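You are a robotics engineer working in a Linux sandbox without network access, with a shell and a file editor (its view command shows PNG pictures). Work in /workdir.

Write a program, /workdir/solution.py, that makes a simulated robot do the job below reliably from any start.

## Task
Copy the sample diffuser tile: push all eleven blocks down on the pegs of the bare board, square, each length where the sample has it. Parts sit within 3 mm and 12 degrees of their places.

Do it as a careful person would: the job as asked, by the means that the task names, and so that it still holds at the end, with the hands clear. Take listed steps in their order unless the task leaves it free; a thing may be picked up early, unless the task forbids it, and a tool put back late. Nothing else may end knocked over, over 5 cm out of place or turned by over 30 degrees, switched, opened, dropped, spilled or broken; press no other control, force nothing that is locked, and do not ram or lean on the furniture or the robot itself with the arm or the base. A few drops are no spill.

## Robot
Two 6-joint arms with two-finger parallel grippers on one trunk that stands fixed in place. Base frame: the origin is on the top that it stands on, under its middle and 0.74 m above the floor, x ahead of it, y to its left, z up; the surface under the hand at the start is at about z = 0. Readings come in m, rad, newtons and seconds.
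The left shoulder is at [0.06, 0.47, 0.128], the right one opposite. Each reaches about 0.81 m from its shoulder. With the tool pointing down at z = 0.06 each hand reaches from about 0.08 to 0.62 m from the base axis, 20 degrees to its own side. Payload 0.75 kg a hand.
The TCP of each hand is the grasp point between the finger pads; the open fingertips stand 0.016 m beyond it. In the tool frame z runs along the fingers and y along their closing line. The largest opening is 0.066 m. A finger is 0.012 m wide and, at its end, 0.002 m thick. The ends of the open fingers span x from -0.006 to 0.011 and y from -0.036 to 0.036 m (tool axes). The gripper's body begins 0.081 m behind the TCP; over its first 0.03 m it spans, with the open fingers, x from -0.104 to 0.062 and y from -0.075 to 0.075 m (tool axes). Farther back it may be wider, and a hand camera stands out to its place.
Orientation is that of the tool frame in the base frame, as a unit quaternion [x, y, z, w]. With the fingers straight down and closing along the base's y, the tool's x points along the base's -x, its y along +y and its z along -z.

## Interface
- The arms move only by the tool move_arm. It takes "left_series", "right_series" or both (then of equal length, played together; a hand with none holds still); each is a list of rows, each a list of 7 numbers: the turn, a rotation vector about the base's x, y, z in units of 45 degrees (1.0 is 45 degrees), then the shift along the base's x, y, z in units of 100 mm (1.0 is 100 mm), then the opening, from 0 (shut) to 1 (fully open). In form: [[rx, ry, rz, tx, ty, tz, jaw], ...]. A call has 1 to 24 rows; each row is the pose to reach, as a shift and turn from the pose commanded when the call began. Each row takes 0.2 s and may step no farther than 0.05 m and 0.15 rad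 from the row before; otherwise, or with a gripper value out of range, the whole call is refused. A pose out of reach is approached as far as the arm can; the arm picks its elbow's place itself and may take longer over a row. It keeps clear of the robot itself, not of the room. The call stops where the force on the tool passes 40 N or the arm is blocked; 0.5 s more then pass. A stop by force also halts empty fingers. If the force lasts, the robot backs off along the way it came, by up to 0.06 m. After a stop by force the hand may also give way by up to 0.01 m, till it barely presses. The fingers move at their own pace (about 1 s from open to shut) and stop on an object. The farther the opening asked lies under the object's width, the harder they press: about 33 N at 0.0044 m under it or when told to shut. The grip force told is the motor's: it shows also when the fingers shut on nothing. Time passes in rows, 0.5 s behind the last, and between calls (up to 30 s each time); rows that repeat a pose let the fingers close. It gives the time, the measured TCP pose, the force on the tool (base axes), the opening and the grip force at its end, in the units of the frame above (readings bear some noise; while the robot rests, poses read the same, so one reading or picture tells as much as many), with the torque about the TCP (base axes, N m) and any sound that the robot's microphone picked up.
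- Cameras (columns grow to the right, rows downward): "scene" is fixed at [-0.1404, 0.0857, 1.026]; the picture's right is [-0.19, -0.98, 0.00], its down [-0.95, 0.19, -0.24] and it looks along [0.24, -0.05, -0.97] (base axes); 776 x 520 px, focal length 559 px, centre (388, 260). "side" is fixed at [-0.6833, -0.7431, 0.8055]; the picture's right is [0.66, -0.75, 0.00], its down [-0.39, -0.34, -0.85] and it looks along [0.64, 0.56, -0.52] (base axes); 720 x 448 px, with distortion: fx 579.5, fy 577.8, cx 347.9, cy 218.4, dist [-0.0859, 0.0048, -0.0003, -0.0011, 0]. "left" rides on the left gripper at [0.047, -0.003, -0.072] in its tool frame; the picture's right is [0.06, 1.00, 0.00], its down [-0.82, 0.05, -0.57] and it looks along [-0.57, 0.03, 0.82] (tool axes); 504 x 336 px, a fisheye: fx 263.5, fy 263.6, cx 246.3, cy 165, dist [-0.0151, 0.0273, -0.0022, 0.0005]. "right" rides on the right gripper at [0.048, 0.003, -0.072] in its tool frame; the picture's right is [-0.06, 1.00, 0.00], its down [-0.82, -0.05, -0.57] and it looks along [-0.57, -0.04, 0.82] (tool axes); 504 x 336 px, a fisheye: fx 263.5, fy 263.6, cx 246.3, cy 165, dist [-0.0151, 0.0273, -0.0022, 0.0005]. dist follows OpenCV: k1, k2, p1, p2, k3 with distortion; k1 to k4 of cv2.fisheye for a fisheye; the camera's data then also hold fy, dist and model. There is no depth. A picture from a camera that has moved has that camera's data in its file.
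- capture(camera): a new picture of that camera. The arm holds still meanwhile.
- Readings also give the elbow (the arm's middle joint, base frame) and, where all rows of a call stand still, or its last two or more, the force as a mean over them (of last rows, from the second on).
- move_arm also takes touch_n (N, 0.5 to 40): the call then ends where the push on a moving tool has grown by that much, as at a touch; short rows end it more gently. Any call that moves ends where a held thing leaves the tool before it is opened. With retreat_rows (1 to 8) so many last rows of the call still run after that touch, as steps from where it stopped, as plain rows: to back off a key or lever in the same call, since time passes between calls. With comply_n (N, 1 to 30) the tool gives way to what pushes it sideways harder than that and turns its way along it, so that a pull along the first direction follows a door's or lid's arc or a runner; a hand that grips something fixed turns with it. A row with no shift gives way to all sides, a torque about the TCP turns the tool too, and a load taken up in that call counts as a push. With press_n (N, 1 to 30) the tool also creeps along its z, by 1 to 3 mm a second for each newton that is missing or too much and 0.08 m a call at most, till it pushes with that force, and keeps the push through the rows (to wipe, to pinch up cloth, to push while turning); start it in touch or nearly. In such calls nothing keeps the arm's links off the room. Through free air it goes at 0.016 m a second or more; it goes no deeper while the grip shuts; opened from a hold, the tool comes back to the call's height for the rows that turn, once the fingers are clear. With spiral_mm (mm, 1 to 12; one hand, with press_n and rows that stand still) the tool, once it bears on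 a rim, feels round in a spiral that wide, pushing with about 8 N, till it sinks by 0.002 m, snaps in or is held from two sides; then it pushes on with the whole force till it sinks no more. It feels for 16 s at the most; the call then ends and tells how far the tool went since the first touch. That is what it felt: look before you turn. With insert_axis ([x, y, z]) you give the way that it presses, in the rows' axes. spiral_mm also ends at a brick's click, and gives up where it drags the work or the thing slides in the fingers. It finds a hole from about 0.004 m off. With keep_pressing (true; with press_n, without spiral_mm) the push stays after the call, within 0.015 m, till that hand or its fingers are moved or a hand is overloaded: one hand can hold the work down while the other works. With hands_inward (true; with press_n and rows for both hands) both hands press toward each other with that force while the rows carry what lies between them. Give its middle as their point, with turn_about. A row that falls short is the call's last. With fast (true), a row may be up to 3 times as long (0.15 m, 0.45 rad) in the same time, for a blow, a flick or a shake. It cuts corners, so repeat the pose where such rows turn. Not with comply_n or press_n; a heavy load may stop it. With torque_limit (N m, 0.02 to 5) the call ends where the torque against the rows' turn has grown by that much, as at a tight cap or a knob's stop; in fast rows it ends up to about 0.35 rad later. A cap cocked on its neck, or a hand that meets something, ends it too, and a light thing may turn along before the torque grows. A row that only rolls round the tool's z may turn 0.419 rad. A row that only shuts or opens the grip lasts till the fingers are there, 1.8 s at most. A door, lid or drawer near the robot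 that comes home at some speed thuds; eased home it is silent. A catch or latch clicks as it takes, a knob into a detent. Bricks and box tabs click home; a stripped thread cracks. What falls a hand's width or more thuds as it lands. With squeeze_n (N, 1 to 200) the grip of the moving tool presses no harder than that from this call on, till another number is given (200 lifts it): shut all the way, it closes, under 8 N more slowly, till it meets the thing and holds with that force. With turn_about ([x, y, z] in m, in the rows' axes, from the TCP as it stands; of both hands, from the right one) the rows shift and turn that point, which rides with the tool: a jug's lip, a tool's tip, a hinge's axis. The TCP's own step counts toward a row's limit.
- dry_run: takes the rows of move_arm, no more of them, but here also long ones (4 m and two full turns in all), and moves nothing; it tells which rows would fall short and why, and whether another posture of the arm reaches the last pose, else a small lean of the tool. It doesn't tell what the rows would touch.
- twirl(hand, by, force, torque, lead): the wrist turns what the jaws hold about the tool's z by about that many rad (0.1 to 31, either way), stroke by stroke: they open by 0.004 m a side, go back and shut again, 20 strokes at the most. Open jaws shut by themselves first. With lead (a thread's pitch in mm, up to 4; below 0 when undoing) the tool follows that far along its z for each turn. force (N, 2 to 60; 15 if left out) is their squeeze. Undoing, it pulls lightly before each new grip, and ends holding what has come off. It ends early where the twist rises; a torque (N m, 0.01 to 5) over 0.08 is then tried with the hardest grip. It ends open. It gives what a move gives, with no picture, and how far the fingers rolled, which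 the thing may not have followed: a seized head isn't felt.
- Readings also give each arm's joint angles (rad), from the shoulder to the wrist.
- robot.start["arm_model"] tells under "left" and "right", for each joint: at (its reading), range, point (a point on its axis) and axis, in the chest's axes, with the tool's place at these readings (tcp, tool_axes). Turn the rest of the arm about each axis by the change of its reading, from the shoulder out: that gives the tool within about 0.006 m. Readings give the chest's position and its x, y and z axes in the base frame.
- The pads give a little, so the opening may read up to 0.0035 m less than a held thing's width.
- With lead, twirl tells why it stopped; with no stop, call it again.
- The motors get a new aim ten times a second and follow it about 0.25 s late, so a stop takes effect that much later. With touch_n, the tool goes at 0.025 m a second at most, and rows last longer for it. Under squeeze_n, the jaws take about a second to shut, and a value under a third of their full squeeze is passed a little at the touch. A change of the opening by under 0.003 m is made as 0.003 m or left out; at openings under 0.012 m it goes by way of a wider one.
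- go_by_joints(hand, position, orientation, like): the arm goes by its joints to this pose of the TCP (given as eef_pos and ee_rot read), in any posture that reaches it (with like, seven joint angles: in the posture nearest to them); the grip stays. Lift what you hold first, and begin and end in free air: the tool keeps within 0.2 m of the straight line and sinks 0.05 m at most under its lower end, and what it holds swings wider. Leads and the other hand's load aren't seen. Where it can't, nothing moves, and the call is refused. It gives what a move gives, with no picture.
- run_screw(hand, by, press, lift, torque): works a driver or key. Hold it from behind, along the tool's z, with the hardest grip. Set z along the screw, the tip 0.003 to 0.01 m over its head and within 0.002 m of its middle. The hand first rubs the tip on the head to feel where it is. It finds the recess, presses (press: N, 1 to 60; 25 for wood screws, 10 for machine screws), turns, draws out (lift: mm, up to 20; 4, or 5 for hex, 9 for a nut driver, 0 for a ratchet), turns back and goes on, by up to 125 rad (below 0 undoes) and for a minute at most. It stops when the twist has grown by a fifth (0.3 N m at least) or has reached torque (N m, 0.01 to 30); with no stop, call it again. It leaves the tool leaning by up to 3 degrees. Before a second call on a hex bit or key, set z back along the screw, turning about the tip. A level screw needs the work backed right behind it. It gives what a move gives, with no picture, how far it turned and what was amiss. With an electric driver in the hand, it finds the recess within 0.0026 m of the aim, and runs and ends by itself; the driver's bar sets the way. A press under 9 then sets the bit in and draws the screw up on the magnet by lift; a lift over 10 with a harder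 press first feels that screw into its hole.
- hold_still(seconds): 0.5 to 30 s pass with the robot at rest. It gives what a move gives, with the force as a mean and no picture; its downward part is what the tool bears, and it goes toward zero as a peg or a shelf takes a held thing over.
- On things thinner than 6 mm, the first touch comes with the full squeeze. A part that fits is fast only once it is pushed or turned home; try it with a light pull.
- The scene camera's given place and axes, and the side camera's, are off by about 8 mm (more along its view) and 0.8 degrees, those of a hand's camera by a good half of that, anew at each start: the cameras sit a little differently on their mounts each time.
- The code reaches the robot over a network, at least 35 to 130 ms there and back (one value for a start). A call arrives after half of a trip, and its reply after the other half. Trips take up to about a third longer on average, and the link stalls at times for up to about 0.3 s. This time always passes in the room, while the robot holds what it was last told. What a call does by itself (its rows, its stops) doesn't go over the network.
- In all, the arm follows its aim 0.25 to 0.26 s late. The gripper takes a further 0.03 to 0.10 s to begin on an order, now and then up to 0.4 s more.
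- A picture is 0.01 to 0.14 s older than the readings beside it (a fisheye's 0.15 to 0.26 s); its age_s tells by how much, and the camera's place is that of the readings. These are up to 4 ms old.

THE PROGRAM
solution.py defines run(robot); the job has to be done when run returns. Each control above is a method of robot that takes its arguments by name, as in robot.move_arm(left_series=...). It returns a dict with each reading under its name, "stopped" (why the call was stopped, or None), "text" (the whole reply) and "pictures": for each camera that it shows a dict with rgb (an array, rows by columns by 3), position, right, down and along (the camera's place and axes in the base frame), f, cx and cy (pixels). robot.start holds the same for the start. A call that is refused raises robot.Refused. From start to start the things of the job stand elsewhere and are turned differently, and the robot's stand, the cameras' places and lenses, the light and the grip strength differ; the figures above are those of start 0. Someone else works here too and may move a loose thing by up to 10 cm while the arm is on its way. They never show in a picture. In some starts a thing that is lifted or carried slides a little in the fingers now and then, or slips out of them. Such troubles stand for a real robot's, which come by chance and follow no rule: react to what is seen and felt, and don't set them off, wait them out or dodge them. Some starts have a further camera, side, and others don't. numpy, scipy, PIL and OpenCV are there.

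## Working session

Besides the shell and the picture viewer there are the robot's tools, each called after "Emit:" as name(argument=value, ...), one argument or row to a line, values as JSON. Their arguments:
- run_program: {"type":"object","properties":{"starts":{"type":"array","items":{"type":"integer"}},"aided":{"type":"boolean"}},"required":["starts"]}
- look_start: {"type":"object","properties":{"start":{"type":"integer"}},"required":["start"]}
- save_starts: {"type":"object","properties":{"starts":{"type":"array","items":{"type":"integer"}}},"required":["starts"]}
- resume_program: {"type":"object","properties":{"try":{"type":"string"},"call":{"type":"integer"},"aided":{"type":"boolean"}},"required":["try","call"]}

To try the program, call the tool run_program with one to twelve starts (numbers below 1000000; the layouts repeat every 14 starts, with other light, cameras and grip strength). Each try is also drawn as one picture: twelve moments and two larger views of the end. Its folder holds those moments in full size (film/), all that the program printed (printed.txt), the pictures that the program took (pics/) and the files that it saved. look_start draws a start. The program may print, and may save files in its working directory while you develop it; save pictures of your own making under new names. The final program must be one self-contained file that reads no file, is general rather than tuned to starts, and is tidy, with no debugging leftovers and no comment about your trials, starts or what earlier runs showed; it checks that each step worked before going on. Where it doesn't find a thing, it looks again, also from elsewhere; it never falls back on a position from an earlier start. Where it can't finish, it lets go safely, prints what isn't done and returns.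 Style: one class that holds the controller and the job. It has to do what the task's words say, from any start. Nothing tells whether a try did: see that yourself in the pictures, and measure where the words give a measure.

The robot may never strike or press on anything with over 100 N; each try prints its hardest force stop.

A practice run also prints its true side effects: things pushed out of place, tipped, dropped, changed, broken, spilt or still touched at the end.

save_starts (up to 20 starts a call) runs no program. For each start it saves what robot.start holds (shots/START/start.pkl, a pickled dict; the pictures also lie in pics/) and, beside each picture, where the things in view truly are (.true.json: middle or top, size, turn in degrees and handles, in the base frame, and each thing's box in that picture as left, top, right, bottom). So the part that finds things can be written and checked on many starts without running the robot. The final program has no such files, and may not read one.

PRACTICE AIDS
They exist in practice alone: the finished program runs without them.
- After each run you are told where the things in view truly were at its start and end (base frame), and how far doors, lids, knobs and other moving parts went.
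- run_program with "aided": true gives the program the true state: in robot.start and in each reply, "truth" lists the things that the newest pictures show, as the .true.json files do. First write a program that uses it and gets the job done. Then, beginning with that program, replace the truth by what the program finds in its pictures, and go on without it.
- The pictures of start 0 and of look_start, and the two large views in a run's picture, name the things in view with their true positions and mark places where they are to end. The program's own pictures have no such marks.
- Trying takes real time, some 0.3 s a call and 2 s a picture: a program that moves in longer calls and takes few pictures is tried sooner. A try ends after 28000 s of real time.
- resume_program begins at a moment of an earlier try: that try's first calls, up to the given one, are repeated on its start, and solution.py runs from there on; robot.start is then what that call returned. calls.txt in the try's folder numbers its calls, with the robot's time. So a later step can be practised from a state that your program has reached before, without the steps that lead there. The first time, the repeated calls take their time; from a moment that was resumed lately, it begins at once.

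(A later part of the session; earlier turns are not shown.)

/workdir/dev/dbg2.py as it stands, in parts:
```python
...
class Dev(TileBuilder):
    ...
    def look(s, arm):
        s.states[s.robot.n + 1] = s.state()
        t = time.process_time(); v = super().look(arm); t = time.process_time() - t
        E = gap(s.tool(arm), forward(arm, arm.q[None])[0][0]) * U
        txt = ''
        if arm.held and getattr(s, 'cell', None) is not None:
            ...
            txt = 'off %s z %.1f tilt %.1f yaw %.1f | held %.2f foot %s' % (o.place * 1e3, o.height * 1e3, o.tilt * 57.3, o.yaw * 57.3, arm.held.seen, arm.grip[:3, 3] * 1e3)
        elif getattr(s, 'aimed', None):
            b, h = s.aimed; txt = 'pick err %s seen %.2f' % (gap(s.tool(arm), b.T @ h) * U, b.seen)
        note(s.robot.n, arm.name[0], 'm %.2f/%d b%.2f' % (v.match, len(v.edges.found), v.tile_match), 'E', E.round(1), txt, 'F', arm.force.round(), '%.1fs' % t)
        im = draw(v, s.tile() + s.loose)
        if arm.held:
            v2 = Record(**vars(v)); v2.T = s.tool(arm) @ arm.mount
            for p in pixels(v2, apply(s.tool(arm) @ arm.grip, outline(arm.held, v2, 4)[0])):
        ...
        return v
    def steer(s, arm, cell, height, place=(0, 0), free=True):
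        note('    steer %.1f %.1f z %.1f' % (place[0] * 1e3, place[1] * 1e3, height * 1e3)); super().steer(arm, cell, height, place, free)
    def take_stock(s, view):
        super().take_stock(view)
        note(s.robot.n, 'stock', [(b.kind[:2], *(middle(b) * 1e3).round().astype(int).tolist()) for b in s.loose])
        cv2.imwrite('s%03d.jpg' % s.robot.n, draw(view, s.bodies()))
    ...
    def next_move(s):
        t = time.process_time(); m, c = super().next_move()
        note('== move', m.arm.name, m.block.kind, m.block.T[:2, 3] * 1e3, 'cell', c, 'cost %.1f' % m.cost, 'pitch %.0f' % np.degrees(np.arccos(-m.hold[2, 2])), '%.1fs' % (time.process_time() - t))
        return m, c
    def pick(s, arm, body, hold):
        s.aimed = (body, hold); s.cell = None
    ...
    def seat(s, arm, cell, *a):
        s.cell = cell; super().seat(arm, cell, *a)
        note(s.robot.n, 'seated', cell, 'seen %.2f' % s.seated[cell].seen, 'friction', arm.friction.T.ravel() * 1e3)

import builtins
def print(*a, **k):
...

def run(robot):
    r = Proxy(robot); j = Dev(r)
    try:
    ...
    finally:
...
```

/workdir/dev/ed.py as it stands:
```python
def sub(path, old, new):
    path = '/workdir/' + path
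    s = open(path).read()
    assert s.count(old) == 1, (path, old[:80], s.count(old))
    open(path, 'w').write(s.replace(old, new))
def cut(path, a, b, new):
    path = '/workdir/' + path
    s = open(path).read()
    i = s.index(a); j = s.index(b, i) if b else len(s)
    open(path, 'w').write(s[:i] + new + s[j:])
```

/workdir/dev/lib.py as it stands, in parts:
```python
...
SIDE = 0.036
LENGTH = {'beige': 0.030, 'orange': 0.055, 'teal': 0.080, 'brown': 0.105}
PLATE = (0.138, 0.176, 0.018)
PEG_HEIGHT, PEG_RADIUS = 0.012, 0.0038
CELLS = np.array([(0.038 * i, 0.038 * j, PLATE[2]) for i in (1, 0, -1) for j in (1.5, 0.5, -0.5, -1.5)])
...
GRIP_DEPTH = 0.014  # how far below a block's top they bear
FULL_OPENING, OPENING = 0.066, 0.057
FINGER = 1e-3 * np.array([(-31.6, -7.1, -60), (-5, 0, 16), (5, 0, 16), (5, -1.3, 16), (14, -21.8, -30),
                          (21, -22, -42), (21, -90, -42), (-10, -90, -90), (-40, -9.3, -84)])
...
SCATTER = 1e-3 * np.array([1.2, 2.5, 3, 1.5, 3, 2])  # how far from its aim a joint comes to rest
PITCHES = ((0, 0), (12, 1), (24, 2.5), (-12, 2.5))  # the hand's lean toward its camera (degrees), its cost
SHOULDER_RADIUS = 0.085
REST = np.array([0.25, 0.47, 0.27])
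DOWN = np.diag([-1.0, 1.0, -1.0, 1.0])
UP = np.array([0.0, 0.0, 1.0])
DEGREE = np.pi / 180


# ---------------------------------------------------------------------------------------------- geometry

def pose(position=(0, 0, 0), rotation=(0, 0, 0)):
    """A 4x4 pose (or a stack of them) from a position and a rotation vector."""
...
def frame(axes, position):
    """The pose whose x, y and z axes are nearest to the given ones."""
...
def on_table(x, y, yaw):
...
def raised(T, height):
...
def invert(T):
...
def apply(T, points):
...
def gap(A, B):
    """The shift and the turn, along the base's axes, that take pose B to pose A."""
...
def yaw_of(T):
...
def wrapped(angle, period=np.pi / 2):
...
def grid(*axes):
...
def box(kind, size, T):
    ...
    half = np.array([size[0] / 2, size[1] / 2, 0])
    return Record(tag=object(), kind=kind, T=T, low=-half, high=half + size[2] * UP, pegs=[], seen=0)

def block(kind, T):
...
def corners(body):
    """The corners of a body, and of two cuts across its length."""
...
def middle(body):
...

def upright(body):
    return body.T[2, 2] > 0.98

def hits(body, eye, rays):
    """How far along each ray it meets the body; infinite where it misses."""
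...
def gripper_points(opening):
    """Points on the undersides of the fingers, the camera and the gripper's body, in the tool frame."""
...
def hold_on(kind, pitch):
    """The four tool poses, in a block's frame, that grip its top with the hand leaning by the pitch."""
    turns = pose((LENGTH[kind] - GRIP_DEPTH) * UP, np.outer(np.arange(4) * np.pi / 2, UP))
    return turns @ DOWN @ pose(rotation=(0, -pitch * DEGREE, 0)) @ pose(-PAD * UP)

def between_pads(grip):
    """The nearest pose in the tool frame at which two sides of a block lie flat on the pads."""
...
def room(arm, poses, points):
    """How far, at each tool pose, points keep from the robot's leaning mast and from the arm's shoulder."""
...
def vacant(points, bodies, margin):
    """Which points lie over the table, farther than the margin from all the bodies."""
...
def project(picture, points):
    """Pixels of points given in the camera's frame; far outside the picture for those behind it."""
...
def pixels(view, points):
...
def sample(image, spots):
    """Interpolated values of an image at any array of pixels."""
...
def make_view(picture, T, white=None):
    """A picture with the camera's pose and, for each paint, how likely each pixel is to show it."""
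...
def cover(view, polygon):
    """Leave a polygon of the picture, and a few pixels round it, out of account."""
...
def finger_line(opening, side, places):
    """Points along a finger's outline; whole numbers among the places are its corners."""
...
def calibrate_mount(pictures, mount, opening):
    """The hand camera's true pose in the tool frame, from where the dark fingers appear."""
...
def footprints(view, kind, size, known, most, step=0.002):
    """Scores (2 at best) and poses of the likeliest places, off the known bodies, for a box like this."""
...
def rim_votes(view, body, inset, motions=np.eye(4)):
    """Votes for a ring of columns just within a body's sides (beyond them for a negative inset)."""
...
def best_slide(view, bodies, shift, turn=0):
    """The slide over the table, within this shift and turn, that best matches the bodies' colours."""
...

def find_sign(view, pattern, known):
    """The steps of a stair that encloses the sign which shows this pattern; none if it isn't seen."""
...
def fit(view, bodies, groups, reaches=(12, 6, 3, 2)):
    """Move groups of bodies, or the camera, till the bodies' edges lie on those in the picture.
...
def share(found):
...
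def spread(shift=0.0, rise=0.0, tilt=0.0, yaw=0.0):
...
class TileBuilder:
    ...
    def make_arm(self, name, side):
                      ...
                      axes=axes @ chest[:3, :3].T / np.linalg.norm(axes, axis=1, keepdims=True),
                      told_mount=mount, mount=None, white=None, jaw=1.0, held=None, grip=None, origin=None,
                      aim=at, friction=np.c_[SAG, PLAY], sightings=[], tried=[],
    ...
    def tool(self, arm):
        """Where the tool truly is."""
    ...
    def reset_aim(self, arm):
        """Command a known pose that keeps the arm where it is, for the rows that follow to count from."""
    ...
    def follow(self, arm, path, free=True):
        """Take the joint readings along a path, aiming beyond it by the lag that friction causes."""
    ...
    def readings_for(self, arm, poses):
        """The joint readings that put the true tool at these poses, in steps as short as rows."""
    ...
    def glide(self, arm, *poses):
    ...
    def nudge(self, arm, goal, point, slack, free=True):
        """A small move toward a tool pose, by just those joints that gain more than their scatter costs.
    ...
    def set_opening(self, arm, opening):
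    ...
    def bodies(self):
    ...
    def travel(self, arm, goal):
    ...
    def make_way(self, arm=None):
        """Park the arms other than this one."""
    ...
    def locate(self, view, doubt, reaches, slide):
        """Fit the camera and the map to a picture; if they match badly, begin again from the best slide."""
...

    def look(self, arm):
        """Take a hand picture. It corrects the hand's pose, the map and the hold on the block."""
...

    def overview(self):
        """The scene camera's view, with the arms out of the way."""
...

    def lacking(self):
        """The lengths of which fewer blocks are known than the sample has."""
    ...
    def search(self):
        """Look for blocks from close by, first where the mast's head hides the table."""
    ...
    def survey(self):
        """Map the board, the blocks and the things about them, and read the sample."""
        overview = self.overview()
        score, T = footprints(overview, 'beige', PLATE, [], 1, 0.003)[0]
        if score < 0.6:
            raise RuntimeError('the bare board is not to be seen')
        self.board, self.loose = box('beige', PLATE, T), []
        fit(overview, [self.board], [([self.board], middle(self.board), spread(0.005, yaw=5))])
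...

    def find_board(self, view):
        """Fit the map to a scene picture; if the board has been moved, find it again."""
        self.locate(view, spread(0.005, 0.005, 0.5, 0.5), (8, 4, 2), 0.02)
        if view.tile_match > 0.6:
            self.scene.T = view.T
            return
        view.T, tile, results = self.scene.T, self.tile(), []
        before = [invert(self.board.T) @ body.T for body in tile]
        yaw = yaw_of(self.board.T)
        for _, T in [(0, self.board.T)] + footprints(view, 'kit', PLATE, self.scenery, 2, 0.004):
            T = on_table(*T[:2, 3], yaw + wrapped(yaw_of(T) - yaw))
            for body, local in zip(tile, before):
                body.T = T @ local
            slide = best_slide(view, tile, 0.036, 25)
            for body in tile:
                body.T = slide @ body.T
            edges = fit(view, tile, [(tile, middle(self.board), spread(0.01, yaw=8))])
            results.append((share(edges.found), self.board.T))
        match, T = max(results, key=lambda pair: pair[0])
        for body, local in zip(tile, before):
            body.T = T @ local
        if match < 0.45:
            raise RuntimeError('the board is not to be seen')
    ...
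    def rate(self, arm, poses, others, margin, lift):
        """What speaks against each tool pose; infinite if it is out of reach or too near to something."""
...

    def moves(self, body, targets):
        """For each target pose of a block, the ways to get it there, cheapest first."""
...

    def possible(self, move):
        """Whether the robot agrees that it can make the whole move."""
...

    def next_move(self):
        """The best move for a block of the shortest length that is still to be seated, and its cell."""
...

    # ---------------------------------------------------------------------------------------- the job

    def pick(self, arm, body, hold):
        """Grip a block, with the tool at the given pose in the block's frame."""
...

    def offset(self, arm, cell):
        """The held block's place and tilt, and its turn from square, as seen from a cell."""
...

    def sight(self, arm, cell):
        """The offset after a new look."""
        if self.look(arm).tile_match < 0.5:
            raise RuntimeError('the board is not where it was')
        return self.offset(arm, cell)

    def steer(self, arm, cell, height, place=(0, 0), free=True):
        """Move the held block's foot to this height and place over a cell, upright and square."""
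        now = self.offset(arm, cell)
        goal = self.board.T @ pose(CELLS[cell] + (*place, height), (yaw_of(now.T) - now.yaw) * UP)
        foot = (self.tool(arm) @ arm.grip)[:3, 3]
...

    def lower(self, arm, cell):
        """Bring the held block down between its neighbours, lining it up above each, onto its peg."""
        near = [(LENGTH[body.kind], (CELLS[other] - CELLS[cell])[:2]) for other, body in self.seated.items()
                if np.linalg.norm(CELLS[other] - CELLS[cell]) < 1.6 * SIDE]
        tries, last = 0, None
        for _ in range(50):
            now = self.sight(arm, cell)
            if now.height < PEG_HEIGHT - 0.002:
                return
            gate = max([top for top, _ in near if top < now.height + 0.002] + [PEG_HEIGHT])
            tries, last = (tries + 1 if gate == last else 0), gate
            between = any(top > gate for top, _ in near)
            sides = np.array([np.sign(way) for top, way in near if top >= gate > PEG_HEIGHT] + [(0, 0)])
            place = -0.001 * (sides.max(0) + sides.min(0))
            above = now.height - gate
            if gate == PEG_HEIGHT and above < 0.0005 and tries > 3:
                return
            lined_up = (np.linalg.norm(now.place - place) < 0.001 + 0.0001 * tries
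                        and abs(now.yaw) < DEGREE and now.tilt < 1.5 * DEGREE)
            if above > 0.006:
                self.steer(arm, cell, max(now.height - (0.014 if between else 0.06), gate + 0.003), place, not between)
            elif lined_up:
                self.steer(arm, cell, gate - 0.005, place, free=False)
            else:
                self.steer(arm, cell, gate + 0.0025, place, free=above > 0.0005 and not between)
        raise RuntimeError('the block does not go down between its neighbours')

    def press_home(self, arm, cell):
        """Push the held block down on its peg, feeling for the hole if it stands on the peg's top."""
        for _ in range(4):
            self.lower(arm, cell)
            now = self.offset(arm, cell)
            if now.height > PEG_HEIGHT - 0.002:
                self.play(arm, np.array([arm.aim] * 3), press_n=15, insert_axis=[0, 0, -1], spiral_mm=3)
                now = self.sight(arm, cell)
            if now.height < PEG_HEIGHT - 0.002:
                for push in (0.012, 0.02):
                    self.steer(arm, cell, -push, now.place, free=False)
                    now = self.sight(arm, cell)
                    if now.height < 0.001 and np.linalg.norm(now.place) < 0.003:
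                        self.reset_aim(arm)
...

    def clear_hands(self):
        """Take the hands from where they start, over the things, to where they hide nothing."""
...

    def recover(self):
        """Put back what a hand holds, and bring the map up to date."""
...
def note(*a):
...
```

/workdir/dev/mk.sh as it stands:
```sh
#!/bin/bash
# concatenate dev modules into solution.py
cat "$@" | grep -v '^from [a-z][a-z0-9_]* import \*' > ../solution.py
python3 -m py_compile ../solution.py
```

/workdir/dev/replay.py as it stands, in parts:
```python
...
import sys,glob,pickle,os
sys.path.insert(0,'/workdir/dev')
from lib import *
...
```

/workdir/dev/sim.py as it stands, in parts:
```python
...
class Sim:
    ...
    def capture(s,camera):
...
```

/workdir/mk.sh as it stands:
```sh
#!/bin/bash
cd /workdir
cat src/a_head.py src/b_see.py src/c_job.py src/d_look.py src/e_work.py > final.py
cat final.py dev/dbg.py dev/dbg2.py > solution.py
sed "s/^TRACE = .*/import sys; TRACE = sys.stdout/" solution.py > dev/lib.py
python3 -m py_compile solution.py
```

```bash
cd /workdir; cat > /tmp/e.py <<'E'
import sys; sys.path.insert(0,'/workdir/dev')
from ed import *
A,B,C,D,W=['src/'+n+'.py' for n in 'a_head b_see c_job d_look e_work'.split()]
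sub(A,"""PITCHES = ((0, 0), (12, 1), (24, 2.5), (-12, 2.5))  # the hand's lean toward its camera (degrees), its cost
""","""# Ways to hold a block: the hand's lean from its length toward the camera (degrees), and the cost of that.
ALONG = ((0, 0), (12, 1), (24, 2.5), (-12, 2.5))
ASLANT = ((55, 0), (65, 0.5), (45, 0.5), (75, 1.5), (-35, 2), (-45, 3))
ACROSS = ((90, 0), (-90, 0), (75, 1), (-105, 1))
""")
sub(A,"kind=kind, T=T, low=-half, high=half + size[2] * UP, pegs=[], seen=0)","kind=kind, T=T, low=-half, high=half + size[2] * UP, pegs=[], seen=0,\n                  inverted=False, doubtful=True)")
cut(A,"def upright(body):","def hits(",'''def standing(body):
    return body.T[2, 2] > 0.7


def laid(kind):
    """The pose of a block that lies along x, about the origin."""
    return pose((-LENGTH[kind] / 2, 0, SIDE / 2), (0, np.pi / 2, 0))


def settle(body, T):
    """Note where a block has come to rest. Unless it stands on its head, its frame is in its drilled end."""
    body.T = T
    if body.inverted and not standing(body):
        body.T, body.inverted = T @ pose(LENGTH[body.kind] * UP, (np.pi, 0, 0)), False


''')
sub(A,'''    turns = pose((LENGTH[kind] - GRIP_DEPTH) * UP, np.outer(np.arange(4) * np.pi / 2, UP))
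    return turns @ DOWN @''','''    return QUARTERS @ pose((LENGTH[kind] - GRIP_DEPTH) * UP) @ DOWN @''')
sub(A,"DEGREE = np.pi / 180\n","""DEGREE = np.pi / 180
QUARTERS = np.array([np.linalg.matrix_power([[0, -1, 0, 0], [1, 0, 0, 0], [0, 0, 1, 0], [0, 0, 0, 1]], n)
                     for n in range(4)])
""")
sub(B,"def find_sign(",'''def hole_shade(view, body):
    """How much darker the middle of a block's top is than the wood about it; 0 if it isn't in plain view."""
    angles = np.arange(12) * np.pi / 6
    rings = np.c_[np.cos(angles), np.sin(angles), 0 * angles] * [[[0.0025]], [[0.009]]] + body.high[2] * UP
    points, eye = apply(body.T, rings.reshape(-1, 3)), view.T[:3, 3]
    spots, to_eye = pixels(view, points), eye - points.mean(0)
    if to_eye @ body.T[:3, 2] < 0.35 * np.linalg.norm(to_eye) or sample(view.clear, spots).min() < 0.9:
        return 0
    inner, outer = np.log(sample(view.rgb, spots) + 10).mean(1).reshape(2, -1)
    return np.median((outer + np.roll(outer, 6)) / 2 - inner)


def find_sign(''')

cut(D,"    def look(self, arm):","        if arm.held:\n            arm.held.T",'''    def hand_view(self, arm):
        """A hand camera's view, without the fingers."""
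        picture = self.capture(arm.name)
        if arm.mount is None:
            arm.mount = calibrate_mount([picture, self.robot.start['pictures'][arm.name]], arm.told_mount,
                                        arm.opening)
        view = make_view(picture, self.tool(arm) @ arm.mount, arm.white)
        arm.white = view.white
        for side in (1, -1):
            line = finger_line(arm.opening, side, np.arange(0, len(FINGER) - 0.9, 0.25))
            cover(view, project(picture, apply(invert(arm.mount), line)))
        return view

    def look(self, arm):
        """Take a hand picture. It corrects the hand's pose, the map and the hold on the block."""
        whole = self.hand_view(arm)
        view = Record(**vars(whole))
''')
cut(D,"    def overview(self):","    def lacking(",'''    def overviews(self):
        """Views of the whole table: the scene camera's with the arms out of the way, then each hand's."""
        self.make_way()
        view = make_view(self.capture('scene'), self.scene.T, self.scene.white)
        self.scene.white = view.white
        yield view
        for arm in self.arms:
            self.make_way(arm)
            self.travel(arm, pose((0.2, 0.12 * arm.side, 0.27)) @ DOWN)
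            yield self.hand_view(arm)

    def take_stock(self, view):
        """Strike blocks off the map where a picture shows bare table, and add those that it shows anew."""
        self.loose = [body for body in self.loose if rim_votes(view, body, 0.006).mean() > -0.3]
        for lying, needed in ((False, 0.8), (True, 0.8), (False, 0.6), (True, 0.65)):
            found = []
            for kind in self.lacking() if self.pattern or not lying else ():
                size = (LENGTH[kind], SIDE, SIDE) if lying else (SIDE, SIDE, LENGTH[kind])
                found += [(score, block(kind, T @ laid(kind) if lying else T))
                          for score, T in footprints(view, kind, size, self.bodies(), 6) if score > 0.7]
            for _, body in sorted(found, key=lambda pair: -pair[0]):
                if body.kind in self.lacking() and vacant(middle(body), self.bodies(), 0.014):
                    fit(view, self.tile() + self.loose + [body], [([body], middle(body), spread(0.004, yaw=15))],
                        (8, 4, 2, 2))
                    if body.seen > needed and rim_votes(view, body, 0.005).mean() > 0.3:
                        body.doubtful = np.linalg.norm(middle(body) - view.T[:3, 3]) > 0.25
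                        self.loose.append(body)

''')
sub(D,'''        overview = self.overview()
        score, T = footprints(overview, 'beige', PLATE, [], 1, 0.003)[0]
        if score < 0.6:
            raise RuntimeError('the bare board is not to be seen')
''','''        for overview in self.overviews():
            score, T = footprints(overview, 'beige', PLATE, [], 1, 0.003)[0]
            if score > 0.6:
                break
        else:
            raise RuntimeError('the bare board is not to be seen')
''')
cut(D,"    def find_board(",None,'''    def find_board(self, view):
        """Fit the map to an overview; if the board has been moved, find it again. Tells if it is seen."""
        camera, tile, results = view.T, self.tile(), []
        self.locate(view, spread(0.005, 0.005, 0.5, 0.5), (8, 4, 2), 0.02)
        if view.tile_match > 0.7:
            return True
        view.T, yaw = camera, yaw_of(self.board.T)
        for _, T in [(0, self.board.T)] + footprints(view, 'kit', PLATE, self.scenery, 2, 0.004):
            self.move_tile(on_table(*T[:2, 3], yaw + wrapped(yaw_of(T) - yaw)))
            self.move_tile(best_slide(view, tile, 0.036, 25) @ self.board.T)
            edges = fit(view, tile, [(tile, middle(self.board), spread(0.01, yaw=8))])
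            results.append((share(edges.found), self.board.T))
        match, T = max(results, key=lambda pair: pair[0])
        self.move_tile(T)
        return match > 0.55

    def move_tile(self, T):
        motion = T @ invert(self.board.T)
        for body in self.tile():
            body.T = motion @ body.T

''')

cut(W,"    def moves(self","    def possible(",'''    def others(self, body):
        return [other for other in self.bodies() if other is not body]

    def moves(self, body, targets, pitches, margin):
        """For each target pose of a block, the ways to get it there, cheapest first."""
        lift = max([LENGTH[other.kind] for other in self.seated.values()] + [0.03]) + 0.02
        ways = [[] for _ in targets]
        for arm, (pitch, cost) in itertools.product(self.arms, pitches):
            holds = hold_on(body.kind, pitch)
            picks = self.rate(arm, body.T @ holds, self.others(body), 0.005, 0.07)
            if np.isfinite(picks).any():
                places = self.rate(arm, (targets[:, None] @ holds).reshape(-1, 4, 4), self.others(body), margin, lift)
                costs = cost + picks[:, None] + places.reshape(-1, 1, 4)
                for n, i, j in np.argwhere(np.isfinite(costs)):
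                    ways[n].append(Record(cost=costs[n, i, j], arm=arm, block=body, hold=holds[i], cell=None,
                                          target=targets[n] @ holds[j] @ invert(holds[i])))
        return [sorted(options, key=lambda move: move.cost) for options in ways]

    def open_places(self, body, lying):
        """Poses for a block on open table, and how little they suit."""
        spots = grid(np.arange(0.1, 0.42, 0.04), np.arange(-0.36, 0.37, 0.04), [0]).reshape(-1, 3)
        reach = 0.05 + lying * LENGTH[body.kind] / 2
        spots = spots[vacant(spots, self.others(body), reach)]
        costs = 2 * ~vacant(spots, self.others(body), reach + 0.02) + 5 * np.hypot(*(spots - body.T[:3, 3])[:, :2].T)
        yaws = np.arange(0, 2 * np.pi if lying else np.pi / 2, np.pi / 4)
        places = pose(spots[:, None], np.outer(yaws, UP)).reshape(-1, 4, 4)
        return places @ laid(body.kind) if lying else places, np.repeat(costs, len(yaws))

    def table_moves(self, body, lying, pitches):
        """The best way to each open place, cheapest first."""
        places, costs = self.open_places(body, lying)
        ways = self.moves(body, places, pitches, 0.01)
        return [ways[n][0] for n in sorted(np.flatnonzero(list(map(len, ways))),
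                                           key=lambda n: costs[n] + ways[n][0].cost)]

    def open_cells(self, kind):
        return [cell for cell in self.pattern if self.pattern[cell] == kind and cell not in self.seated]

    def seatings(self, body):
        """For each cell that lacks such a block, the ways to seat it there."""
        cells = self.open_cells(body.kind)
        ways = self.moves(body, self.board.T @ pose(CELLS[cells]), ALONG * (standing(body) > body.inverted), 0.001)
        for cell, options in zip(cells, ways):
            for move in options:
                move.cell = cell
        return ways

    def turnings(self, body):
        """Ways to stand a lying block up, or to lay one down that stands on its head."""
        return self.table_moves(body, body.inverted, ASLANT) if body.inverted or not standing(body) else []

''')
cut(W,"    def next_move(self):","    # ---------------------------------------------------------------------------------------- the job",'''    def proposals(self, blocks):
        """Moves that seat one of these blocks, then those that turn one, then those that make either possible."""
        ways = [self.seatings(body) for body in blocks]
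        for _ in range(60):
            costs = np.array([[options[0].cost if options else 99 for options in row] for row in ways])
            i, j = min(zip(*linear_sum_assignment(costs)), key=lambda pair: costs[pair])
            if ways[i][j]:
                yield ways[i][j].pop(0)
        for body in blocks:
            yield from self.turnings(body)[:20]
        for body in blocks:
            for move in self.table_moves(body, not standing(body), ALONG if standing(body) else ACROSS)[:100]:
                here, body.T = body.T, move.target
                helps = any(self.seatings(body)) or self.turnings(body)
                body.T = here
                if helps:
                    yield move

    def next_move(self):
        """The best move for a block of the shortest length that is still to be seated."""
        kind = next(filter(self.open_cells, LENGTH))
        blocks = [body for body in self.loose if body.kind == kind]
        if not blocks:
            raise RuntimeError(f'no {kind} block is to be seen')
        for move in filter(self.possible, self.proposals(blocks)):
            return move
        raise RuntimeError(f'no {kind} block can be brought to its place')

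''')
cut(W,"    def pick(self","    def offset(",'''    def check_block(self, view, body):
        """Make sure that a block is as the map has it, with its hole away from the hand."""
        if body.seen < (0.75 if body.doubtful else 0.45):
            self.loose.remove(body)
            self.take_stock(view)
            raise RuntimeError(f'the {body.kind} block is not as it was')
        body.doubtful = False
        if not body.inverted and hole_shade(view, body) > 0.15:
            body.inverted = True
            settle(body, body.T)
            raise RuntimeError(f'the {body.kind} block is the wrong way round')

    def pick(self, arm, body, hold):
        """Grip a block, with the tool at the given pose in the block's frame."""
        arm.jaw = OPENING / FULL_OPENING
        arm.tried.append(body.T @ hold)
        self.travel(arm, raised(body.T @ hold, 0.07))
        for _ in range(8):
            self.check_block(self.look(arm), body)
            goal = body.T @ hold
            error = gap(self.tool(arm), goal)
            off, tilt = np.linalg.norm(error[:2]), np.linalg.norm(error[3:])
            if off < 0.002 and abs(error[2]) < 0.0015 and tilt < 1.5 * DEGREE:
                break
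            if error[2] < 0.006:
                self.nudge(arm, goal, goal[:3, 3], spread(0.001, 0.0007, 0.7, 0.7))
            else:
                ready = error[2] < 0.04 and off < 0.005 and tilt < 4 * DEGREE
                self.glide(arm, raised(goal, 0 if ready else 0.03))
        if off > 0.005 or abs(error[2]) > 0.004:
            raise RuntimeError(f'the hand does not get round the {body.kind} block')
        self.set_opening(arm, 0)
        if abs(arm.opening - SIDE) > 0.004:
            self.set_opening(arm, OPENING)
            body.doubtful = True
            raise RuntimeError(f'the grip on the {body.kind} block failed')
        self.loose.remove(body)
        arm.held, arm.grip = body, between_pads(invert(self.tool(arm)) @ body.T)

    def let_go(self, arm):
        """Open the fingers and draw them up, off the block."""
        arm.held = None
        self.set_opening(arm, OPENING)
        self.glide(arm, raised(self.tool(arm), 0.05))

    def put_down(self, arm, target):
        """Set the held block on the table."""
        body = arm.held
        arm.tried.append(target @ invert(arm.grip))
        self.travel(arm, raised(target, 0.035) @ invert(arm.grip))
        for height in (0.01, -0.005):
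            self.look(arm)
            self.follow(arm, self.readings_for(arm, (raised(target, height) @ invert(arm.grip))[None]), height > 0)
        self.loose.append(body)
        settle(body, target)
        body.doubtful = True
        self.let_go(arm)
        self.look(arm)

    def put_aside(self, arm):
        """Set the held block on open table, standing if its hold allows that."""
        arm.held.T, options = self.tool(arm) @ arm.grip, []
        for lying in (False, True):
            places, costs = self.open_places(arm.held, lying)
            places = (places[:, None] @ QUARTERS).reshape(-1, 4, 4)
            poses = places @ invert(arm.grip)
            costs = np.repeat(costs, 4) + 10 * lying + self.rate(arm, poses, self.bodies(), 0.01, 0.05)
            options += zip(costs + np.linalg.norm(gap(poses, self.tool(arm))[:, 3:], axis=1), places)
        cost, target = min(options, key=lambda pair: pair[0], default=(np.inf, None))
        if np.isinf(cost):
            raise RuntimeError('there is no room to put the block down')
        self.put_down(arm, target)

''')
cut(W,"    def sight(","    def steer(",'''    def sight(self, arm, cell):
        """The offset after a new look."""
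        if self.look(arm).tile_match < 0.55:
            raise RuntimeError('the board is not where it was')
        now = self.offset(arm, cell)
        if arm.held.seen < 0.5 or now.tilt > 12 * DEGREE:
            raise RuntimeError('the block has shifted in the fingers')
        return now

''')
cut(W,"    def lower(","    def clear_hands(",'''    def lower(self, arm, cell):
        """Bring the held block down past the tops of its neighbours and of its peg, lined up above each."""
        near = [(LENGTH[body.kind], (CELLS[other] - CELLS[cell])[:2]) for other, body in self.seated.items()
                if np.linalg.norm(CELLS[other] - CELLS[cell]) < 1.6 * SIDE]
        push = 0
        for _ in range(60):
            now = self.sight(arm, cell)
            if now.height < PEG_HEIGHT - 0.003:
                return now
            gate = max([top for top, _ in near if top < now.height + 0.003] + [PEG_HEIGHT])
            free = not any(top > gate for top, _ in near)
            sides = np.array([np.sign(way) for top, way in near if top >= gate > PEG_HEIGHT] + [(0, 0)])
            place = -0.001 * (sides.max(0) + sides.min(0))
            above, off = now.height - gate, np.linalg.norm(now.place - place)
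            square = abs(now.yaw) < 1.2 * DEGREE and now.tilt < 2.5 * DEGREE
            if above > 0.006:
                push = 0
                self.steer(arm, cell, max(now.height - (0.06 if free else 0.014), gate + 0.003), place, free)
            elif square and (off < 0.0012 and push < 0.012 or off < 0.002 and (above > 0.0008 or not push)):
                push = 0.005 + push * (above < 0.0008)
                self.steer(arm, cell, gate - push, place, False)
            else:
                push = 0
                self.steer(arm, cell, gate + 0.003, place, free and above > 0.0008)
        raise RuntimeError('the block does not find its peg')

    def press_home(self, arm, cell):
        """Push the held block down on its peg till it stands on the board."""
        for _ in range(3):
            now = self.lower(arm, cell)
            for push in (0.012, 0.02):
                if np.linalg.norm(now.place) < 0.003:
                    self.steer(arm, cell, -push, now.place, False)
                    now = self.sight(arm, cell)
                    if now.height < 0.001 and np.linalg.norm(now.place) < 0.003:
                        return self.reset_aim(arm)
            self.steer(arm, cell, PEG_HEIGHT + 0.003, now.place, False)
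        raise RuntimeError('the block does not go down on its peg')

    def seat(self, arm, cell, target):
        """Put the held block on a cell's peg, square, and see that it stays down when it is let go."""
        body = arm.held
        top = max([LENGTH[other.kind] for other in self.seated.values()] + [PEG_HEIGHT])
        arm.tried.append(target @ invert(arm.grip))
        self.travel(arm, raised(target, top + 0.025) @ invert(arm.grip))
        self.press_home(arm, cell)
        for _ in range(3):
            if abs(self.offset(arm, cell).yaw) < 0.8 * DEGREE:
                break
            self.steer(arm, cell, 0, self.offset(arm, cell).place, False)
            self.look(arm)
        body.T = self.tool(arm) @ arm.grip
        self.seated[cell] = body
        self.board.pegs.remove(cell)
        self.let_go(arm)
        view = self.look(arm)
        if body.seen < 0.7:
            perched = block(body.kind, raised(body.T, PEG_HEIGHT))
            fit(view, [other for other in self.tile() if other is not body] + [perched],
                [([perched], middle(perched), spread(0.002, 0.003, 2, 2))])
            if perched.seen > body.seen + 0.2 and perched.T[2, 3] > PLATE[2] + 0.002:
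                del self.seated[cell]
                self.board.pegs.append(cell)
                self.loose.append(perched)
                raise RuntimeError('the block has not stayed down')

''')
cut(W,"    def recover(self):","def run(robot)",'''    def free_hands(self):
        """Put down what a hand holds, and lift the hands off whatever is under them."""
        for arm in self.arms:
            if arm.held:
                self.put_aside(arm)
            here = self.tool(arm)
            if here[2, 3] < 0.15:
                self.glide(arm, raised(here, 0.05))

    def recover(self):
        """Bring the map up to date."""
        for view in self.overviews():
            if self.find_board(view):
                self.take_stock(view)
                return self.search()
        raise RuntimeError('the board is not to be seen')

    def advance(self):
        """Move one block: onto its peg if that can be done, else a stage nearer to that."""
        move = self.next_move()
        self.pick(move.arm, move.block, move.hold)
        if move.cell is None:
            self.put_down(move.arm, move.target)
        else:
            self.seat(move.arm, move.cell, move.target)

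    def attempt(self, *steps):
        """Take steps until one fails. Returns whether all of them worked."""
        try:
            for step in steps:
                step()
        except (RuntimeError, self.robot.Refused) as trouble:
            print('Trouble:', trouble)
            return False
        return True

    def build(self):
        self.attempt(self.clear_hands)
        if not any(self.attempt(self.survey) for _ in range(3)):
            print('Not done: the board and the sample could not be made out.')
        else:
            settled, tries = True, 0
            while len(self.seated) < len(self.pattern) and tries < 12:
                done = len(self.seated)
                settled = self.attempt(*[self.free_hands, self.recover] * (not settled), self.advance)
                tries = 0 if len(self.seated) > done else tries + 1
            for kind in filter(self.open_cells, LENGTH):
                print(f'Not done: {len(self.open_cells(kind))} {kind} still to be seated.')
        any(self.attempt(self.free_hands, self.make_way) for _ in range(3))


''')
sub(C,"grip=None, origin=None,","grip=None,")
sub('dev/dbg2.py',"""m, c = super().next_move()
""","""m = super().next_move(); c = m.cell
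""")
sub('dev/dbg2.py',"        return m, c\n","        if c is None: note('   target', m.target[:3, 3] * 1e3, 'axis', m.target[:3, 2])\n        return m\n")
sub('dev/dbg2.py',"txt = 'pick err %s seen %.2f' % (gap(s.tool(arm), b.T @ h) * U, b.seen)","txt = 'pick err %s seen %.2f hole %.2f' % (gap(s.tool(arm), b.T @ h) * U, b.seen, hole_shade(v, b))")
sub('dev/dbg2.py',"        elif getattr(s, 'aimed', None):","        elif arm.held: txt = 'held %.2f foot %s low %.1f' % (arm.held.seen, arm.grip[:3, 3] * 1e3, corners(block(arm.held.kind, s.tool(arm) @ arm.grip))[:, 2].min() * 1e3)\n        elif getattr(s, 'aimed', None):")
sub('dev/dbg2.py',"[(b.kind[:2], *(middle(b)","[(b.kind[:2] + '-' * (not standing(b)), *(middle(b)")
sub('dev/dbg2.py',"s.cell = cell; super().seat(arm, cell, *a)","s.cell = cell\n        try: super().seat(arm, cell, *a)\n        finally: s.cell = None")
E
python3 /tmp/e.py; ./mk.sh; cat dev/sim.py | head -70; cat dev/t22.py
```

```text
"""A rough offline stand-in for the robot: kinematics with friction, flat-shaded pictures."""
from lib import *
import t22
RGB={'beige':(205,182,140),'orange':(205,120,55),'teal':(35,110,112),'brown':(85,55,42),'card':(170,135,85)}
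def rays_of(p):
    h,w=p['rgb'].shape[:2];u=(np.stack(np.meshgrid(np.arange(w),np.arange(h)),-1).reshape(-1,2)-(p['cx'],p['cy']))/(p['f'],p.get('fy',p['f']))
    r=np.linalg.norm(u,axis=1,keepdims=True)+1e-9
    if p.get('model')=='fisheye':
        a=r.copy()
        for _ in range(6): a=r/np.polyval([*p['dist'][::-1],1],a**2)
        return np.c_[u/r*np.sin(a),np.cos(a)]
    return np.c_[u,np.ones(len(u))]
class Sim:
    class Refused(Exception): pass
    def __init__(s,n,seed=0):
        w=t22.world(n);s.w=w;s.rng=np.random.default_rng(seed);s.start=dict(w.robot.start);s.rays={}
        s.arms={a.name:a for a in w.arms};s.hook=lambda name:None
        for a in w.arms:
            a.q=a.at.copy();a.cmd=a.home.copy();a.err=s.rng.normal(0,.012,6);a.open=.066;a.held=None;a.inside=False
        s.start['pictures']={k:s.capture(k)['pictures'][k] for k in ('scene','left','right')}
    def true(s,a): return forward(a,(a.q+a.err)[None])[0][0]
    def reply(s,stopped=None):
        r={'stopped':stopped,'text':'clock'}
        for n,a in s.arms.items():
            r.update({n+'_joint angles':np.insert(a.q.round(3),2,0).tolist(),n+'_gripper_width':a.open,n+'_contact_force':[0,0,0],n+'_grip_force':33})
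        return r
    def drive(s,a,T):
        aim=inverse(a,T[None],a.q)[0][0];d=aim-a.q
        a.q=np.where(np.abs(d)>PLAY,aim-np.sign(d)*PLAY+.5*s.rng.normal(0,SCATTER),a.q)
        if a.held:
            b=a.held;b.T=s.true(a)@a.grip;l=apply(invert(s.w.board.T),[b.T[:3,3]])[0];d=np.linalg.norm(CELLS[:,:2]-l[:2],axis=1).min()
            floor=0 if d>.02 or not upright(b) else .018 if d<.0011 or a.inside else .030;z=corners(b)[:,2].min() if floor==0 else b.T[2,3]
            if z<floor: a.q=inverse(a,raised(s.true(a),floor-z)[None],a.q+a.err)[0][0]-a.err;b.T=s.true(a)@a.grip
            a.inside=floor==.018 and b.T[2,3]<.029
    def go_by_joints(s,hand,position,orientation,like=None):
        a=s.arms[hand];a.cmd=pose(position,Rotation.from_quat(orientation).as_rotvec());s.drive(a,a.cmd);return s.reply()
    def dry_run(s,**k): return {'text':'every row is in reach'}
    def hold_still(s,**k): return s.reply()
    def move_arm(s,left_series=None,right_series=None,**o):
        a=s.arms['left' if left_series else 'right'];rows=np.array(left_series or right_series);c=a.cmd;last=c
        assert len(rows)<=24
        for r in rows:
            T=shifted(c,np.r_[r[3:6]/10,r[:3]*np.pi/4]);g=gap(T,last);last=T
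            if np.linalg.norm(g[:3])>.05 or np.linalg.norm(g[3:])>.15 or not 0<=r[6]<=1: raise s.Refused(str(g))
            s.drive(a,T)
        a.cmd=last;want=rows[-1,6]*.066
        if want<.03 and not a.held and a.open>.03:
            P=apply(s.true(a),[PAD*UP])[0]
            for b in s.w.loose+list(s.w.seated.values()):
                l=apply(invert(b.T),[P])[0]
                if (l>b.low).all() and (l<b.high).all():
                    a.held=b;a.grip=invert(s.true(a))@b.T
                    for k in [k for k,v in s.w.seated.items() if v is b]: del s.w.seated[k];s.w.loose.append(b)
        if a.held and want>.037: s.land(a)
        a.open=.035 if a.held else want
        if 'press_n' in o and a.held:
            b=a.held;l=apply(invert(s.w.board.T),[b.T[:3,3]])[0];k=np.linalg.norm(CELLS[:,:2]-l[:2],axis=1).argmin()
            near=np.linalg.norm(CELLS[k,:2]-l[:2])<.004
            d=apply(s.w.board.T,CELLS)[k]-b.T[:3,3] if near else -corners(b)[:,2].min()*UP
            a.q=inverse(a,(pose(d)@s.true(a))[None],a.q+a.err)[0][0]-a.err;b.T=s.true(a)@a.grip;a.cmd=forward(a,a.q[None])[0][0];a.inside=near
        if s.hook(a): a.cmd=forward(a,a.q[None])[0][0];return s.reply('left the tool')
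        return s.reply()
    def land(s,a):
        b=a.held;a.held=None;l=apply(invert(s.w.board.T),[b.T[:3,3]])[0];k=int(np.linalg.norm(CELLS-l,axis=1).argmin())
        if np.linalg.norm(CELLS[k]-l)<.004: s.w.seated[k]=b;s.w.loose.remove(b);return
        R=b.T[:3,:3];i=np.abs(R[2]).argmax();v=R[:,i]*np.sign(R[2,i]);b.T=shifted(b.T,np.r_[0,0,0,np.cross(v,UP)],middle(b));b.T=raised(b.T,-corners(b)[:,2].min())
    def capture(s,camera):
        p=dict(s.start['pictures'][camera])
        if camera not in s.rays: s.rays[camera]=rays_of(p)
        if camera=='scene': T=shifted(camera_pose(p),np.r_[.008,-.006,.008,.008,.01,.01])
from lib import *
import json
# offline: the planner on the true layouts
PAT='teal beige brown orange beige brown - teal orange beige teal beige'.split()
class Fake:
    Refused=Exception
    def __init__(s,st): s.start=st
    def dry_run(s,**k): return {'text':'every row is in reach'}
def world(s):
    st=pickle.load(open(f'../shots/{s}/start.pkl','rb'))
    tr={(x['name'],round(x['centre'][0]+.0004,2),round(x['centre'][1]+.0004,2)):x for k in range(s%14,54,14) for n in ('scene','side') if __import__('os').path.exists(f'../shots/{k}/pics/000_{n}.true.json') for x in json.load(open(f'../shots/{k}/pics/000_{n}.true.json'))['things']}
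    j=TileBuilder(Fake(st));B=true_bodies(tr.values());j.board=B[0];j.loose=B[1:]
    j.board.pegs=[c for c in range(12) if c!=6];j.pattern={c:PAT[c] for c in j.board.pegs}
    for t in tr.values():
        T=on_table(*t['centre'][:2],np.radians(t['yaw']+90))
        if 'tile' in t['name']: j.scenery+=[box('beige',PLATE,T)]+[block(k if k!='-' else 'beige',T@pose(c)) for k,c in zip(PAT,CELLS)]
        if 'sign' in t['name']: j.scenery+=[box('card',(d,SIGN_WIDTH,h),T@pose((x,0,0))) for x,d,h in SIGN_STEPS]
        if 'carton' in t['name']: j.scenery+=[box('card',CARTON,T)]
    for a in j.arms: a.q=a.aim=inverse(a,(pose(REST*(1,a.side,1))@DOWN)[None])[0][0]
    return j
if __name__=='__main__':
  for s in range(14):
    j=world(s);out=[];t=time.time()
    try:
        while len(j.seated)<11:
            m,c=j.next_move();j.loose.remove(m.block);m.block.T=m.target;j.seated[c]=m.block;j.board.pegs.remove(c)
            out.append('%s%s%d/%.1f'%(m.arm.name[0],m.block.kind[:2],np.degrees(np.arctan2(np.dot(m.hold[:3,0],UP)*-1,-m.hold[2,2])).round(),m.cost))
    except RuntimeError as e: out.append(str(e))
    builtins.print(s,len(j.loose),' '.join(out),'%.1f'%(time.time()-t))
```

```bash
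cd /workdir; cat > /tmp/e.py <<'E'
import sys; sys.path.insert(0,'/workdir/dev')
from ed import *
A,B,C,D,W=['src/'+n+'.py' for n in 'a_head b_see c_job d_look e_work'.split()]
sub(W,"""        ways = self.moves(body, self.board.T @ pose(CELLS[cells]), ALONG * (standing(body) > body.inverted), 0.001)
""","""        pitches = ALONG if standing(body) and not body.inverted else ()
        ways = self.moves(body, self.board.T @ pose(CELLS[cells]), pitches, 0.001)
""")
sub(W,"""        for _ in range(60):
            now = self.sight(arm, cell)""","""        for slack in np.linspace(1, 2, 60):
            now = self.sight(arm, cell)""")
sub(W,"top < now.height + 0.003]","top < now.height + 0.002]")
sub(W,"""            square = abs(now.yaw) < 1.2 * DEGREE and now.tilt < 2.5 * DEGREE
""","""            square = abs(now.yaw) < 1.1 * slack * DEGREE and now.tilt < 2 * slack * DEGREE
""")
sub(W,"""            elif square and (off < 0.0012 and push < 0.012 or off < 0.002 and (above > 0.0008 or not push)):
                push = 0.005 + push * (above < 0.0008)
""","""            elif push < 0.012 and (above < -0.0015 or square and off < (0.0012 if push else 0.002)):
                push += 0.005
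""")
sub('dev/t22.py',"m,c=j.next_move();","m=j.next_move();c=m.cell;")
sub('dev/t22.py',"'%s%s%d/%.1f'%(m.arm.name[0],m.block.kind[:2],np.degrees(np.arctan2(np.dot(m.hold[:3,0],UP)*-1,-m.hold[2,2])).round(),m.cost)","'%s%s%d/%.1f'%(m.arm.name[0],m.block.kind[:2],np.degrees(np.arctan2(np.dot(m.hold[:3,0],UP)*-1,-m.hold[2,2])).round(),m.cost)+('(%d)'%(1e3*r) if r<.03 else '')")
sub('dev/t22.py',"c=m.cell;","c=m.cell;r=room(m.arm,m.block.T@m.hold,gripper_points(OPENING));")
sub('dev/sim.py',"not upright(b)","b.T[2,2]<.98")
E
python3 /tmp/e.py; ./mk.sh; cd dev; python3 t22.py; sed -n 70,200p sim.py
```

```text
        if camera=='scene': T=shifted(camera_pose(p),np.r_[.008,-.006,.008,.008,.01,.01])
        else:
            a=s.arms[camera];T=s.true(a)@a.told_mount;R=forward(a,a.q[None])[0][0]@a.told_mount
            p.update(position=R[:3,3],right=R[:3,0],down=R[:3,1],along=R[:3,2])
        rays=(s.rays[camera]@T[:3,:3].T).astype(np.float32);eye=T[:3,3];w=s.w
        depth=np.full(len(rays),np.inf);rgb=np.full((len(rays),3),140.);unit=rays/np.linalg.norm(rays,axis=1,keepdims=True)
        pegs=[box('beige',(.0068,.0068,.012),w.board.T@pose(CELLS[c])) for c in range(12) if c!=6]
        for b in w.bodies()+pegs:
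            m=middle(b)-eye;rad=np.linalg.norm(b.high-b.low)/2/np.linalg.norm(m)
            idx=np.flatnonzero(unit@m/np.linalg.norm(m)>np.sqrt(1-rad**2)-1e-3) if rad<.95 else np.arange(len(rays))
            d=hits(b,eye,rays[idx]);k=d<depth[idx];idx=idx[k];d=d[k];depth[idx]=d
            l=apply(invert(b.T),eye+rays[idx]*d[:,None]);u=(l-(b.low+b.high)/2)/(b.high-b.low);f=np.abs(u).argmax(1)
            n=b.T[:3,:3].T[f]*np.sign(u[np.arange(len(f)),f])[:,None]
            shade=(.72+.28*n[:,2]+.08*n[:,0]+.05*n[:,1])*(.7 if b in pegs else 1)*(.92 if b is w.board else 1)
            shade=shade*np.where((f==2)&(u[:,2]<0)&(np.hypot(l[:,0],l[:,1])<.004),.25,1)
            rgb[idx]=np.outer(shade,RGB[b.kind])
        im=rgb.reshape(p['rgb'].shape).astype(np.float32)
        if camera!='scene':
            for side in (1,-1): cv2.fillPoly(im,[np.int32(project(p,apply(invert(a.told_mount),finger_line(a.open,side,np.arange(0,8.1,.25))))*16)],(25,25,25),cv2.LINE_8,4)
        p['rgb']=np.clip(cv2.GaussianBlur(im,(0,0),.8)+s.rng.normal(0,1.5,im.shape),0,255).astype(np.uint8)
        return {'pictures':{camera:p},'text':'clock'}
if __name__=='__main__':
    import sys,os
    s=Sim(int(sys.argv[1]));os.makedirs('../tmp/sim',exist_ok=True);os.chdir('../tmp/sim');run(s)
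    builtins.print('seated',{k:b.kind for k,b in s.w.seated.items()})Traceback (most recent call last):
  File "/workdir/dev/t22.py", line 26, in <module>
    m=j.next_move();c=m.cell;r=room(m.arm,m.block.T@m.hold,gripper_points(OPENING));j.loose.remove(m.block);m.block.T=m.target;j.seated[c]=m.block;j.board.pegs.remove(c)
  File "/workdir/dev/lib.py", line 1133, in next_move
    for move in filter(self.possible, self.proposals(blocks)):
                ~~~~~~^^^^^^^^^^^^^^^^^^^^^^^^^^^^^^^^^^^^^^^
  File "/workdir/dev/lib.py", line 1101, in possible
    path = self.readings_for(arm, np.concatenate([self.route(arm, here, pick, without=move.block),
                                                  ~~~~~~~~~~^^^^^^^^^^^^^^^^^^^^^^^^^^^^^^^^^^^^^
  File "/workdir/dev/lib.py", line 804, in route
    choices = pose(bulges[:, None] * np.sin(np.pi * along)) @ poses
              ~~~~^^^^^^^^^^^^^^^^^^^^^^^^^^^^^^^^^^^^^^^^^
  File "/workdir/dev/lib.py", line 70, in pose
    T[..., :3, :3] = Rotation.from_rotvec(rotation.copy()).as_matrix()
                     ~~~~~~~~~~~~~~~~~~~~^^^^^^^^^^^^^^^^^
  File "scipy/spatial/transform/_rotation.pyx", line 1280, in scipy.spatial.transform._rotation.Rotation.from_rotvec
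ValueError: Expected `rot_vec` to have shape (3,) or (N, 3), got (28, 41, 3)
```

```bash
cd /workdir; cat > /tmp/e.py <<'E'
import sys; sys.path.insert(0,'/workdir/dev')
from ed import *
A,B,C,D,W=['src/'+n+'.py' for n in 'a_head b_see c_job d_look e_work'.split()]
sub(A,"    T[..., :3, :3] = Rotation.from_rotvec(rotation.copy()).as_matrix()\n","    T[..., :3, :3] = Rotation.from_rotvec(np.array(rotation).reshape(-1, 3)).as_matrix().reshape(T[..., :3, :3].shape)\n")
E
python3 /tmp/e.py; ./mk.sh; cd dev; python3 t22.py
```

```text
0 0 lbe0/2.1 lbe0/2.3 rbe12/4.0 rbe-12/5.3 lor0/0.0 ror0/1.6 lte0/0.1 rte0/0.1 rte0/0.3 rbr0/0.2 lbr0/5.0(8) 6.2
1 0 lbe0/2.1 lbe0/2.3 rbe0/4.9(26) rbe-12/5.1 ror0/0.2 lor-12/7.4(21) rte0/0.2 lte0/0.2 rte0/0.5 lbr0/0.0 rbr0/0.8 6.2
2 0 lbe0/2.2 rbe0/2.5 rbe0/2.8 lbe0/7.7(18) ror0/1.2 lor0/1.8 lte0/0.1 rte0/0.5 rte0/1.1 lbr0/0.0 rbr12/1.6 6.4
3 0 lbe0/2.3 lbe12/3.3 rbe12/4.9 rbe0/7.4(11) ror0/0.2 lor0/5.6(7) rte0/0.3 lte0/0.4 rte0/2.9 rbr0/0.2 lbr12/1.2 6.3
4 0 rbe0/2.3 lbe0/2.8 lbe0/3.6 rbe0/4.5 lor0/1.4 ror12/1.6 rte0/0.1 lte0/0.1 rte0/0.3 rbr0/0.1 lbr12/1.2 6.8
5 0 lbe0/2.9 rbe12/3.1 rbe0/5.2(20) lbe24/5.5 ror0/0.3 lor0/3.5 lte0/0.1 rte0/0.2 rte0/0.6 rbr0/0.0 lbr12/1.2 6.5
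6 0 lbe0/3.5 rbe0/4.2 rbe0/4.3 lbe0/5.2(17) ror0/0.2 lor0/3.2 lte0/0.1 rte0/0.1 rte0/0.2 rbr0/0.6 lbr12/4.0(26) 6.3
7 0 lbe0/2.2 rbe0/4.7 lbe0/4.8(24) rbe0/4.8(27) ror0/0.6 lor0/5.0(10) rte0/0.1 rte0/0.3 lte12/1.2 rbr0/0.1 lbr12/1.3 6.6
8 0 lbe0/2.3 lbe0/2.4 rbe0/5.3 rbe-12/7.4(28) ror0/0.2 lor0/5.1(23) lte0/0.1 rte0/0.2 rte0/0.8 rbr0/0.1 lbr12/1.2 6.8
9 0 lbe0/2.2 lbe0/2.2 rbe0/2.3 rbe12/3.2 ror0/0.6 lor0/1.0 lte0/0.1 rte0/0.4 rte0/0.4 rbr0/0.2 lbr0/5.1(13) 6.6
10 0 lbe0/2.2 rbe0/2.5 lbe0/2.6 rbe-12/8.7(13) ror0/1.5 lor0/1.7 rte0/0.1 lte0/0.3 rte0/0.4 rbr0/0.1 lbr12/1.2 6.7
11 0 lbe0/2.2 rbe0/2.7 lbe12/3.8 rbe12/4.4 ror0/0.3 lor0/2.3 lte0/0.1 rte0/0.2 rte0/3.3(24) lbr0/0.1 rbr0/0.2 6.7
12 0 rbe12/3.1 lbe0/4.4(26) rbe24/6.4 lbe24/7.5 ror0/0.2 lor0/1.1 rte0/0.0 lte0/0.3 rte0/2.5 lbr0/0.1 rbr12/1.2 6.4
13 0 rbe0/2.1 rbe0/2.6 lbe0/2.6 lbe0/4.2 ror0/0.1 lor0/0.7 lte0/0.2 rte0/0.4 rte0/0.5 rbr0/0.1 lbr12/5.7(6) 6.6
```

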